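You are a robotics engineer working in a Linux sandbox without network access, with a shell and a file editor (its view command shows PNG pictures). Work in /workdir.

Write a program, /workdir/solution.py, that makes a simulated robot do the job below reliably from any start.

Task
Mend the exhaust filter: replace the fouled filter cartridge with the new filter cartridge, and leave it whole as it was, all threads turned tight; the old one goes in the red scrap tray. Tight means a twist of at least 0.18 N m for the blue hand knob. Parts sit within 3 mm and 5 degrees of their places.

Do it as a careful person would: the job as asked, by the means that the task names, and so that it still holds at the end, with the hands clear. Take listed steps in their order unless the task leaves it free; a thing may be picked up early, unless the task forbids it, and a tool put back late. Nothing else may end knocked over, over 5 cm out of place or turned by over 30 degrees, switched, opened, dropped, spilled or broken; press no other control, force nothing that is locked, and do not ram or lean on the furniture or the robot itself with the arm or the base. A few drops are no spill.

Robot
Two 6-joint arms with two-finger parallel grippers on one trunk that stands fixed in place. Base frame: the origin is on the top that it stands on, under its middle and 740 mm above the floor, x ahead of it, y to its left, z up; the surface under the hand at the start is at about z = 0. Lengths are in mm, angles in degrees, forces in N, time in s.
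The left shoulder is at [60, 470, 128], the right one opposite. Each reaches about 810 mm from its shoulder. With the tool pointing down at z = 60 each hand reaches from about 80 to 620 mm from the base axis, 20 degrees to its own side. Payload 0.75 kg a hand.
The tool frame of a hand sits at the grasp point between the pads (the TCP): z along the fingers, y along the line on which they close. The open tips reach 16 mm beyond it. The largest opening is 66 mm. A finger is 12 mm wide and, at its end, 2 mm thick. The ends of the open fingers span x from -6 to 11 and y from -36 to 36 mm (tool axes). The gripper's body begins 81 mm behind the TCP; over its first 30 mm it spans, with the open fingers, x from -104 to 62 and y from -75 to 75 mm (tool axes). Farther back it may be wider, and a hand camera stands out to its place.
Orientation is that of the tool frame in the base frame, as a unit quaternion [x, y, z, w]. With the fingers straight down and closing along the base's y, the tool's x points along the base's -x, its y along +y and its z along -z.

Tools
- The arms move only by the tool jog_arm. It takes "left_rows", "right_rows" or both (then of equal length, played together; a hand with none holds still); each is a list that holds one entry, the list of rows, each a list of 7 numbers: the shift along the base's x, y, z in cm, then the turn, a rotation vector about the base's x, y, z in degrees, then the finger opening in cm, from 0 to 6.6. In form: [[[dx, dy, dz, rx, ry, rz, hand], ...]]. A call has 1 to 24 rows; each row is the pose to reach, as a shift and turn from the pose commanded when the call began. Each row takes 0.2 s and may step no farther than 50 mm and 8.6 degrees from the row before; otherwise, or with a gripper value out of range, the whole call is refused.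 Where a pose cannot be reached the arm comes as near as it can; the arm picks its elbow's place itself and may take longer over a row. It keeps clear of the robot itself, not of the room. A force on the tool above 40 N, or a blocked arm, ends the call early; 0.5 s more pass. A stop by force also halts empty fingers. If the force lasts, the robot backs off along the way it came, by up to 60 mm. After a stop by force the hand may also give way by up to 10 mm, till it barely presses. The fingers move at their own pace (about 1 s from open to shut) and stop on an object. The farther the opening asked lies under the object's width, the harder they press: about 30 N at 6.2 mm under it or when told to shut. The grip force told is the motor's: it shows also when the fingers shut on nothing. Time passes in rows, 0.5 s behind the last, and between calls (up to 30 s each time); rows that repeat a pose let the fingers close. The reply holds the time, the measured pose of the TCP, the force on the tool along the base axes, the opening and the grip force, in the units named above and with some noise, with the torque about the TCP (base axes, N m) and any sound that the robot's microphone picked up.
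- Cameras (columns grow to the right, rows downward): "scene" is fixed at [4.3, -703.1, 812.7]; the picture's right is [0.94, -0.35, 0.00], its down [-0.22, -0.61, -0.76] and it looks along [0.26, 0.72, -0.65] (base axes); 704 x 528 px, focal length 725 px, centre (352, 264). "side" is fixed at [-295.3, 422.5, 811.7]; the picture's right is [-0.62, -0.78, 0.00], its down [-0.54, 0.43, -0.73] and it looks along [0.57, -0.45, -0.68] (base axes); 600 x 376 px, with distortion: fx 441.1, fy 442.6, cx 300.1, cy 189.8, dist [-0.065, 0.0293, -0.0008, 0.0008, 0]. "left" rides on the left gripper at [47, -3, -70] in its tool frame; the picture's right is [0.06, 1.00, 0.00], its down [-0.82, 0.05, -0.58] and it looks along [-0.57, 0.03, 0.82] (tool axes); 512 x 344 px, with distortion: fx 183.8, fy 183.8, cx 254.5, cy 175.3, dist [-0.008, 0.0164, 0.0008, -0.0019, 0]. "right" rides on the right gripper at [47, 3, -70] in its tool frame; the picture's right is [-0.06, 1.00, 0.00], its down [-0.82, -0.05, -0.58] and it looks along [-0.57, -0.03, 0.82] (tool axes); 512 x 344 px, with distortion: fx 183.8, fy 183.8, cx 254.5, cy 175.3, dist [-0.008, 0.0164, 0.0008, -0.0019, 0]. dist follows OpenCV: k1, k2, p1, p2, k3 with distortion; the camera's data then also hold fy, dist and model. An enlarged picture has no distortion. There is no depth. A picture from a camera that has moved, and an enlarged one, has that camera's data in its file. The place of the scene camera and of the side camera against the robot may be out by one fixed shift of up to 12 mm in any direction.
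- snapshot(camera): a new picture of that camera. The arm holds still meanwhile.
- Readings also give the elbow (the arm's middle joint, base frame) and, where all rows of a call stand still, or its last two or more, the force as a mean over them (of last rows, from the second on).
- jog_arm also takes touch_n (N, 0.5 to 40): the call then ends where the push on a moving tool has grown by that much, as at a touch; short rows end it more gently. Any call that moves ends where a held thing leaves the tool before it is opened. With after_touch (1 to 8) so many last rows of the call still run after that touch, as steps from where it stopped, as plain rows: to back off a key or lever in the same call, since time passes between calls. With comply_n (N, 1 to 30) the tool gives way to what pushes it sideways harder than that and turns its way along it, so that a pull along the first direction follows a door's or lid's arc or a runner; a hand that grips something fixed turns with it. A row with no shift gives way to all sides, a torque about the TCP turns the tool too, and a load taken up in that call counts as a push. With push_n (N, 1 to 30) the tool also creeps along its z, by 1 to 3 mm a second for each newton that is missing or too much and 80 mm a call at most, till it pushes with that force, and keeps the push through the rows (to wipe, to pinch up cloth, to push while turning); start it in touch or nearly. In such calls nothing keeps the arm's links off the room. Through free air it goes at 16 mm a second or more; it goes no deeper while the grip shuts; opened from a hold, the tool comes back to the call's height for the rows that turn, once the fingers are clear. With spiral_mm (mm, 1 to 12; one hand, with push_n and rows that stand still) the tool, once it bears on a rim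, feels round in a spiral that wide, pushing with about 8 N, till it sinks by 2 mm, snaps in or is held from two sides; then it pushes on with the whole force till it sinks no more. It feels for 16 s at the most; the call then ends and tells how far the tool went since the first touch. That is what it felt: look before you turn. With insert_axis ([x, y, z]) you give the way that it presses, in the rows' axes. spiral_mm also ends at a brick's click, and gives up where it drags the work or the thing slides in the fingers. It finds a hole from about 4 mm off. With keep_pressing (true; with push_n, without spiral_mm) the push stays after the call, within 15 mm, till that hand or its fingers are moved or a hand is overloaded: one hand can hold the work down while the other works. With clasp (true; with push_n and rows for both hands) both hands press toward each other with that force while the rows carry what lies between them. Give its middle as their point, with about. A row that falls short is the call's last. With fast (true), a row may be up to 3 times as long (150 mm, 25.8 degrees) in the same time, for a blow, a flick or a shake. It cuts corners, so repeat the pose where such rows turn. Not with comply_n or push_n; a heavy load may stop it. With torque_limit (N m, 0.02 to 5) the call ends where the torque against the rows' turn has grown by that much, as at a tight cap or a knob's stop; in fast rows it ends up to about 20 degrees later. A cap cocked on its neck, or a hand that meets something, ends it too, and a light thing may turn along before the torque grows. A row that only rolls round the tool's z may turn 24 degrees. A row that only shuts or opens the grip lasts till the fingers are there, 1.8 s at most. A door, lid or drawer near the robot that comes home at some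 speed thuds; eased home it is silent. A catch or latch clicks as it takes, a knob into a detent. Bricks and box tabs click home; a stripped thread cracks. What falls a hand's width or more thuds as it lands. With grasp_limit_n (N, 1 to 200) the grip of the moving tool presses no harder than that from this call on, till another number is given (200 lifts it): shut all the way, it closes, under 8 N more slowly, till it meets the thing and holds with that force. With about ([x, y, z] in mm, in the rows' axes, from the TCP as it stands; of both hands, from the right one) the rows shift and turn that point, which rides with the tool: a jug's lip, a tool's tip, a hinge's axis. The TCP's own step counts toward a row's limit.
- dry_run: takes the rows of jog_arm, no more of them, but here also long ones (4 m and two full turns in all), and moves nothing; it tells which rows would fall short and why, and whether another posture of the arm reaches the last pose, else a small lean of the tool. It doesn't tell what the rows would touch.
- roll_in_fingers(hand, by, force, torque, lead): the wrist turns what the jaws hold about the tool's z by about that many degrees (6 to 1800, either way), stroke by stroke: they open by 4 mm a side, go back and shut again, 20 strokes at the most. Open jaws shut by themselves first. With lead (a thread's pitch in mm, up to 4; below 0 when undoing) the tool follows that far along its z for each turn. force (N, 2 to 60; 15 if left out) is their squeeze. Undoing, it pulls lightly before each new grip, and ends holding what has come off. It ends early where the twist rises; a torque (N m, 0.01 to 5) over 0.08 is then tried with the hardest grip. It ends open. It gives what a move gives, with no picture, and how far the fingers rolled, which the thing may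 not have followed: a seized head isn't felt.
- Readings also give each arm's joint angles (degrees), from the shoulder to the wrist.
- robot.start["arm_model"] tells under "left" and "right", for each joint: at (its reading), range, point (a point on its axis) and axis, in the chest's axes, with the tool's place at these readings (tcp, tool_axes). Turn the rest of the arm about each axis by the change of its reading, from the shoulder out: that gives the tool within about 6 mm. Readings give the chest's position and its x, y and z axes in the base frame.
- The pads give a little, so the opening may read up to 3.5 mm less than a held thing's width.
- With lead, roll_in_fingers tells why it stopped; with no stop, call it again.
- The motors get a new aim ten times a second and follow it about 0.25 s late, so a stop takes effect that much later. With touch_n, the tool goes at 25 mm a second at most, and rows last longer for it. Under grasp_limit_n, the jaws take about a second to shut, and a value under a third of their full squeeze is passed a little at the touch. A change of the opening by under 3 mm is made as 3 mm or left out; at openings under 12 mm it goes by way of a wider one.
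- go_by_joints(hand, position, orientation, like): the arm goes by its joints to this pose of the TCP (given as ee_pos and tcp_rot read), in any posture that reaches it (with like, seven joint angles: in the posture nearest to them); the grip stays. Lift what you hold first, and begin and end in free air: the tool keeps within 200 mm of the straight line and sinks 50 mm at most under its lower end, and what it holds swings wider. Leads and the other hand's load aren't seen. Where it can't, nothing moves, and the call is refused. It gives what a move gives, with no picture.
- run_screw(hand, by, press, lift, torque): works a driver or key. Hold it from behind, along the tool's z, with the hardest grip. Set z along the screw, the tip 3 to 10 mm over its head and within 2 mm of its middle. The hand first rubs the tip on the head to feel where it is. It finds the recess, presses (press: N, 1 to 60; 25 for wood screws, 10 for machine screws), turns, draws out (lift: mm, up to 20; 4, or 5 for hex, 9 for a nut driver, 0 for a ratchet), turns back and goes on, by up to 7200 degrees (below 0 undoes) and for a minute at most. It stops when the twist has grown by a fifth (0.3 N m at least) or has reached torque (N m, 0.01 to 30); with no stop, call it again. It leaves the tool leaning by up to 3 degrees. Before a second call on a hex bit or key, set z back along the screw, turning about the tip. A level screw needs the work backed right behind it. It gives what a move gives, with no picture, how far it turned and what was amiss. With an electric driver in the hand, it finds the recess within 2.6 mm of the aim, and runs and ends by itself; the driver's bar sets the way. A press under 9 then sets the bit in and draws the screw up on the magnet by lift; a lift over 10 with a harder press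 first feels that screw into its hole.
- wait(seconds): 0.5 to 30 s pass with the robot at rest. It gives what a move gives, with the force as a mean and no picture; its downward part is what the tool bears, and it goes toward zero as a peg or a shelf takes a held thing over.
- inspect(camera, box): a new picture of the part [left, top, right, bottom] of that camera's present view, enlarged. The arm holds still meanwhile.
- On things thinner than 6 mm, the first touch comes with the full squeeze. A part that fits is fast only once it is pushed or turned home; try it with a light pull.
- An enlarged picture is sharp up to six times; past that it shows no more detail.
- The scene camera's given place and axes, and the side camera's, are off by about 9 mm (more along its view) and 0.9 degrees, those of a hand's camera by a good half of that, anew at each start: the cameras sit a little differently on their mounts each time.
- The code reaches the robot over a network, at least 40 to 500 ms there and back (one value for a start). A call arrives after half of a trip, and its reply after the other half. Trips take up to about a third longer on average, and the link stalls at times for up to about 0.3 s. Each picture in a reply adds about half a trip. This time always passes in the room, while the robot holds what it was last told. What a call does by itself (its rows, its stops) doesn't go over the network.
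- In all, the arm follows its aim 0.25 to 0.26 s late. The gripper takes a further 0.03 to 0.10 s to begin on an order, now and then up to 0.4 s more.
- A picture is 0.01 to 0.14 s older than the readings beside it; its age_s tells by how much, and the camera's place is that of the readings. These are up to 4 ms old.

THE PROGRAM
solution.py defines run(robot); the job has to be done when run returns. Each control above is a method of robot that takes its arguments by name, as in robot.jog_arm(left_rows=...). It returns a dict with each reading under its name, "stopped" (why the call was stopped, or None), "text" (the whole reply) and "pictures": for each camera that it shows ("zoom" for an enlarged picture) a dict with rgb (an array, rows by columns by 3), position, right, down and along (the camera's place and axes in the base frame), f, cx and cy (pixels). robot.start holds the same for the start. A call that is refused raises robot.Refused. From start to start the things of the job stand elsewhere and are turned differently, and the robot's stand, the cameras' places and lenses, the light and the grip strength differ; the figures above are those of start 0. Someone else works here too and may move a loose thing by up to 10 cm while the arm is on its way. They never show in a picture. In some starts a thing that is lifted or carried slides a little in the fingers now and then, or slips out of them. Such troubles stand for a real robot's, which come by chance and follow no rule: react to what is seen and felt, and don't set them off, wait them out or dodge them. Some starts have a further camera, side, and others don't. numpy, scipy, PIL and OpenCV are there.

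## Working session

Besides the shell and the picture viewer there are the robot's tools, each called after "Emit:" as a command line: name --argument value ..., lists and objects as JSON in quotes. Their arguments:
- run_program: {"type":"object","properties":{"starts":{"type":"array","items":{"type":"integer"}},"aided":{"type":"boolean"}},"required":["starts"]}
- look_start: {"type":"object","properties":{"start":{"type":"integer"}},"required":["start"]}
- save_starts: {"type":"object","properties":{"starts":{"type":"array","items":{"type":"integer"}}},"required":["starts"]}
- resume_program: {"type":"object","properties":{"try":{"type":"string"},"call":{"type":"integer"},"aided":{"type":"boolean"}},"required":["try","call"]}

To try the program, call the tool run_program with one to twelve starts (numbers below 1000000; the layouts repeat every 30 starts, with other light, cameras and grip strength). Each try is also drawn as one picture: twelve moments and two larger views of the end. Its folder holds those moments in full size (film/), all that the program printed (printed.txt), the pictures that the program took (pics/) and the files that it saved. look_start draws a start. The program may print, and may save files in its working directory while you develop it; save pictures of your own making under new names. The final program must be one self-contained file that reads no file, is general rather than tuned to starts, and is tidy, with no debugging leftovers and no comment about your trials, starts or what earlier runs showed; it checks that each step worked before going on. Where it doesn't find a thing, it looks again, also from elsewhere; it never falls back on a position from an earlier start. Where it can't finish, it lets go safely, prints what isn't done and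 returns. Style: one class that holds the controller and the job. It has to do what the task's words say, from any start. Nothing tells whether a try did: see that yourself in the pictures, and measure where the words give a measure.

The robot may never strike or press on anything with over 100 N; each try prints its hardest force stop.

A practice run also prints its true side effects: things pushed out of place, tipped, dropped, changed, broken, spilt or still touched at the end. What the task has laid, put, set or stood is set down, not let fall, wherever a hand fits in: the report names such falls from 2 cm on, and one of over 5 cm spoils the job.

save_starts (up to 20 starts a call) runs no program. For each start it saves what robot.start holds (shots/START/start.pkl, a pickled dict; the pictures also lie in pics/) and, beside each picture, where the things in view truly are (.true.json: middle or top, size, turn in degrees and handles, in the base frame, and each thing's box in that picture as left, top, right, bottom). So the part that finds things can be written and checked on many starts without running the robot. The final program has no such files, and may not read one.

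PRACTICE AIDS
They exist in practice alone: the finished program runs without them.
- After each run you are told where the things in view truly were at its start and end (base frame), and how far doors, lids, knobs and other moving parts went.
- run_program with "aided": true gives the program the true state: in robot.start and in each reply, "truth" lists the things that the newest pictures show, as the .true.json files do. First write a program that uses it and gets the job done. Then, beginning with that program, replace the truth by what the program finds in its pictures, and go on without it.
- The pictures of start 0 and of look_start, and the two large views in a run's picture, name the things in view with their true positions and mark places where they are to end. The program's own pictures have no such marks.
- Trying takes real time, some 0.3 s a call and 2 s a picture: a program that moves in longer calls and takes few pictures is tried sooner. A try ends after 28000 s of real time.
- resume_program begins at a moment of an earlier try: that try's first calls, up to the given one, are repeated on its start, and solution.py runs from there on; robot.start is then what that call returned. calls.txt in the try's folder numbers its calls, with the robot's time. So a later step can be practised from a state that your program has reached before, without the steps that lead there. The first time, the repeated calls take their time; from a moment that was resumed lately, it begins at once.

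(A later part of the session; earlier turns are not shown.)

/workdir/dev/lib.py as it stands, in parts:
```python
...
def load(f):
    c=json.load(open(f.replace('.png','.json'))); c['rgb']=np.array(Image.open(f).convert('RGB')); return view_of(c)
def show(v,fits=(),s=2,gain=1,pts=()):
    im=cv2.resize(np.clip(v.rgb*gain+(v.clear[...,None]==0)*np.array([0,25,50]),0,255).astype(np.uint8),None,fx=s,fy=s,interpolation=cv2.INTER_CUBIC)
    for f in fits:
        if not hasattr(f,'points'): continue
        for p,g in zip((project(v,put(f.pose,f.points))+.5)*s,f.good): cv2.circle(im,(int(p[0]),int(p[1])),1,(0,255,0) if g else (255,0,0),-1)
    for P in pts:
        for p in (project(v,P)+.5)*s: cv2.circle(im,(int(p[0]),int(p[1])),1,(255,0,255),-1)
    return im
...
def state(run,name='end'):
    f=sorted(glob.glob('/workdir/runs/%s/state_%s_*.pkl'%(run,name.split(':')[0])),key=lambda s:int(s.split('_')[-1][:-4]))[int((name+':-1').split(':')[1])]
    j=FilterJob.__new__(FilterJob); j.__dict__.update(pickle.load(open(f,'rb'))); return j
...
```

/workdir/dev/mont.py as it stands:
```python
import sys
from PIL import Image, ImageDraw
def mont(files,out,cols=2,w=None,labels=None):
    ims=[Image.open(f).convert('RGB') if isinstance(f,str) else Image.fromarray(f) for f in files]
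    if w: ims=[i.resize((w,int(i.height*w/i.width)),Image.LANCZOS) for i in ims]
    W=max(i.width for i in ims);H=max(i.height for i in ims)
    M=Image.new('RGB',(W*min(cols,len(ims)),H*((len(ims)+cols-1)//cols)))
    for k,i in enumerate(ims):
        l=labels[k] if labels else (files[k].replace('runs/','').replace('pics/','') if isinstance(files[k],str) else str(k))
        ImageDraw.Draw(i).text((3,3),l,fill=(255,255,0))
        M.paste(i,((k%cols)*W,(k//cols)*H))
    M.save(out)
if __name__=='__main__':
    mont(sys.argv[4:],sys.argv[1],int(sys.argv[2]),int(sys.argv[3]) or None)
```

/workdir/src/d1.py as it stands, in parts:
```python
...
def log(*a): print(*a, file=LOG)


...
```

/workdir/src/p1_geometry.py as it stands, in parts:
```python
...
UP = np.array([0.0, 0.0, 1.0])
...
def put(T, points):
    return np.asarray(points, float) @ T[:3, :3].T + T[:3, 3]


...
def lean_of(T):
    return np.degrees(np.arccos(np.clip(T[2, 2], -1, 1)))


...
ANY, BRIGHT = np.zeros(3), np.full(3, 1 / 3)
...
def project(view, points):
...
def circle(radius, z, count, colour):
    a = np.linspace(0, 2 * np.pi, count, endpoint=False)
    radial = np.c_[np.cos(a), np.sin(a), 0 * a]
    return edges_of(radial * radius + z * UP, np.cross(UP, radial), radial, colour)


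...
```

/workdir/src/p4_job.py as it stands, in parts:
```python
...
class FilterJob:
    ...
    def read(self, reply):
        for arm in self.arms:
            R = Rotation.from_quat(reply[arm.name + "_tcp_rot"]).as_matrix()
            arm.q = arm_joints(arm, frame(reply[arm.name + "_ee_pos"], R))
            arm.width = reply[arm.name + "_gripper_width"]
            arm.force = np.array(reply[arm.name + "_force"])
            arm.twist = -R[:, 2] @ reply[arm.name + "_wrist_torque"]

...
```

View /workdir/v/a.png

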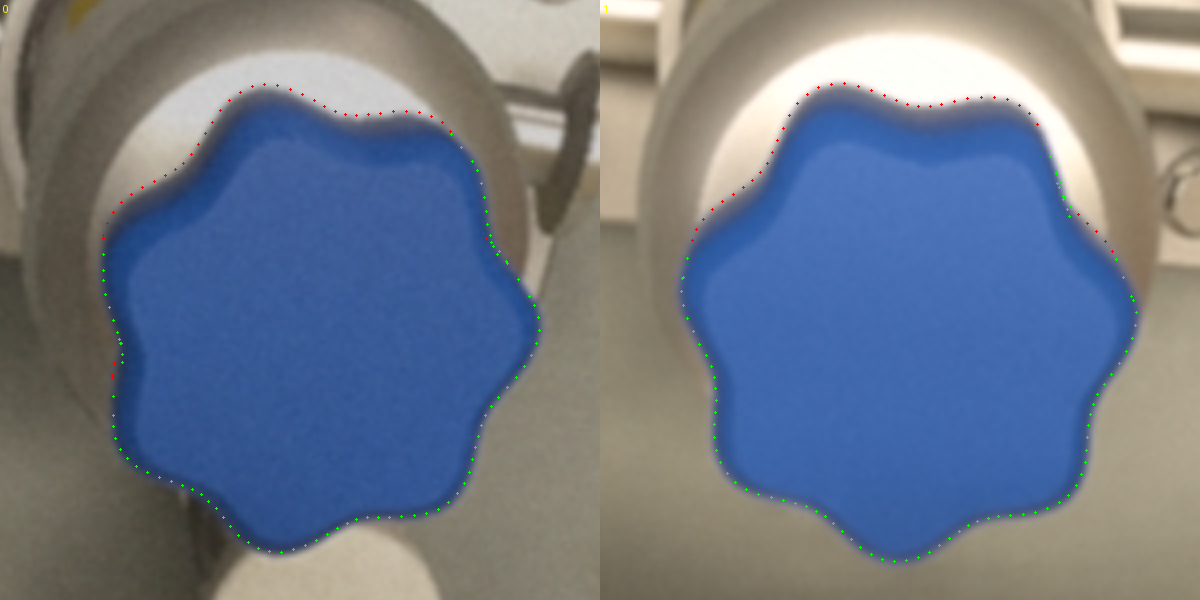

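```bash
cd /workdir; cat > dev/i2.py <<'E'
exec(open('dev/lib.py').read())
for r in sorted(glob.glob('runs/02[01]_*')):
    j=state(r[5:]); L=open(r+'/log.txt').read()
    import re
    t=re.findall(r'turn 3 q (\S+) twist (\S+) z (\S+)',L)
    print(r[5:],round(getattr(j,'thread_length',0),2),[x[1] for x in t],t[-1][2] if t else '', re.findall(r'turn 60 q \S+ twist (\S+)',L)[-4:])
ims=[]
for f in ('start0/pics/000_scene.png','start0/pics/000_side.png','runs/021_start45/pics/000_scene.png'):
    v=load(f)
    pts=[circle(r,z,30,ANY)[:,:3] for r,z in ((45,0),(45,30),(30,60),(16,100),(16,200),(16,300))]
    im=show(v,[],2,1.6,pts); c=(project(v,np.array([0,0,120]))*2).astype(int)
    ims.append(im[max(0,c[1]-330):c[1]+270,max(0,c[0]-220):c[0]+220])
mont(ims,'v/a.png',3)
E
python3 dev/i2.py
```

```text
020_start0 6.21 ['0.28', '0.35', '0.40'] 138.13 ['0.05', '0.09', '0.02', '-0.26']
020_start1 6.21 ['0.12', '0.39', '0.47'] 137.65 ['0.08', '0.03', '0.02', '-0.27']
020_start2 6.21 ['0.24', '0.34', '0.41'] 138.17 ['0.06', '0.00', '0.01', '-0.26']
020_start7 6.22 []  []
021_start33 6.22 ['0.23', '0.34', '0.41', '0.48'] 137.86 ['0.02', '0.06', '0.04', '-0.18']
021_start35 6.22 ['0.13', '0.32', '0.35', '0.43'] 138.18 ['0.04', '0.04', '0.04', '-0.22']
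021_start37 0 []  []
021_start38 6.21 ['0.21', '0.34', '0.44'] 138.19 ['0.06', '0.04', '0.06', '-0.24']
021_start39 0 []  []
021_start40 6.21 ['0.23', '0.30', '0.43'] 137.61 ['0.07', '0.08', '0.05', '-0.21']
021_start41 6.21 ['0.23', '0.34', '0.40', '0.49'] 138.18 ['0.08', '0.06', '0.08', '-0.28']
021_start42 6.22 ['0.20', '0.32', '0.42'] 138.18 ['0.02', '0.04', '0.01', '-0.24']
021_start43 6.22 ['0.21', '0.35', '0.42'] 138.18 ['0.04', '0.03', '0.08', '-0.16']
021_start44 6.21 []  []
021_start45 6.22 []  []
021_start46 6.22 ['0.26', '0.30', '0.36', '0.42'] 138.17 ['0.03', '0.09', '0.07', '-0.25']
```

View /workdir/v/a.png

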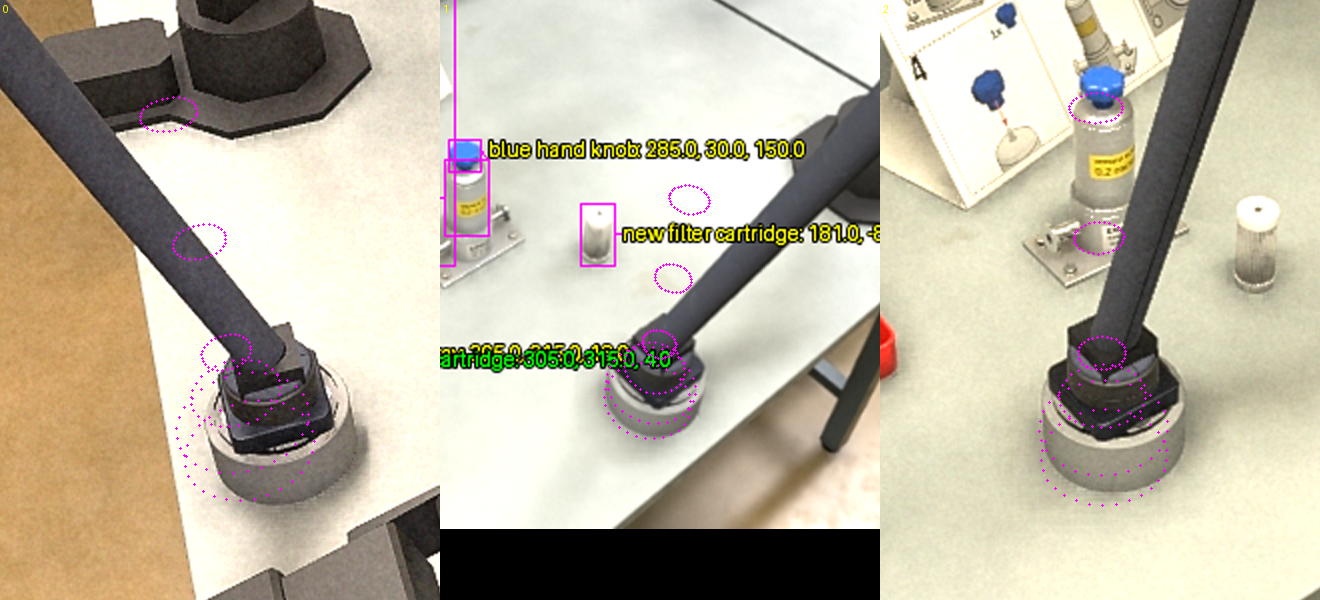

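```bash
cd /workdir; python3 - <<'E'
import json,glob
for s in (0,5,12):
    f=glob.glob('shots/%d/pics/*scene*.true.json'%s)[0]
    d=json.load(open(f))
    for t in (d if isinstance(d,list) else d.get('things',d)): print({k:v for k,v in t.items() if k!='box'})
    break
E
cat > dev/i3.py <<'E'
exec(open('dev/lib.py').read())
for r in sorted(glob.glob('runs/02[01]_*')):
    if not glob.glob(r+'/state_screw*'): continue
    o=[]
    for n in ('set_aside:0','screw:0'):
        j=state(r[5:],n); a=[a for a in j.arms if a.held][0]; o.append('%.1f %s'%(180-lean_of(a.grip),put(a.grip,18*UP)))
    print(r,o)
E
python3 dev/i3.py
```

```text
{'name': 'new filter cartridge', 'centre': [181.0, -83.0, 37.0], 'size': [33.0, 33.0, 74.0], 'yaw': 89.0, 'tilt': 0, 'foot_top_z': [0.0, 74.0]}
{'name': 'steel filter dome', 'centre': [285.0, 30.0, 92.0], 'size': [48.0, 48.0, 92.0], 'yaw': -90.0, 'tilt': 0, 'foot_top_z': [46.0, 138.0]}
{'name': 'blue hand knob', 'centre': [285.0, 30.0, 150.0], 'size': [36.0, 36.0, 25.0], 'yaw': -90.0, 'tilt': 0, 'foot_top_z': [138.0, 163.0]}
{'name': 'scrap', 'top': [305.0, 315.0, 4.0], 'size': [144.0, 114.0], 'yaw': -90.0}
{'name': 'red scrap tray', 'centre': [305.0, 315.0, 18.0], 'size': [150.0, 120.0, 35.0], 'yaw': -90.0, 'tilt': 0, 'foot_top_z': [0.0, 35.0]}
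{'name': 'filter leaflet', 'centre': [588.0, 97.0, 133.0], 'size': [420.0, 193.0, 265.0], 'yaw': -77.0, 'tilt': 0, 'foot_top_z': [0.0, 265.0]}
runs/020_start0 ['0.9 [ 0.07 -1.17  1.88]', '1.1 [-1.84 -1.1   3.99]']
runs/020_start1 ['3.2 [-0.04  0.49  4.8 ]', '1.2 [-1.23  0.34  0.87]']
runs/020_start2 ['2.9 [ 0.02 -0.37  5.45]', '0.4 [-0.18 -0.3   4.33]']
runs/021_start33 ['1.7 [-0.06  0.69  3.95]', '0.4 [-0.46  0.71  4.36]']
runs/021_start35 ['2.7 [ 0.31 -0.79  3.7 ]', '0.3 [-2.93 -0.82  3.03]']
runs/021_start38 ['2.2 [-3.19 -0.23  3.3 ]', '0.8 [-0.84 -0.32  3.35]']
runs/021_start40 ['1.8 [0.93 0.26 5.15]', '0.9 [-0.48  0.26  3.66]']
runs/021_start41 ['1.6 [-1.37  0.47  4.08]', '0.7 [-2.15  0.37  5.68]']
runs/021_start42 ['1.8 [-1.83  0.25  4.49]', '1.0 [-0.28  0.2   3.17]']
runs/021_start43 ['2.2 [0.1  0.13 2.37]', '1.1 [0.59 0.13 3.01]']
runs/021_start46 ['3.2 [-0.83  0.7   6.43]', '1.1 [-0.23  0.71  0.62]']
```

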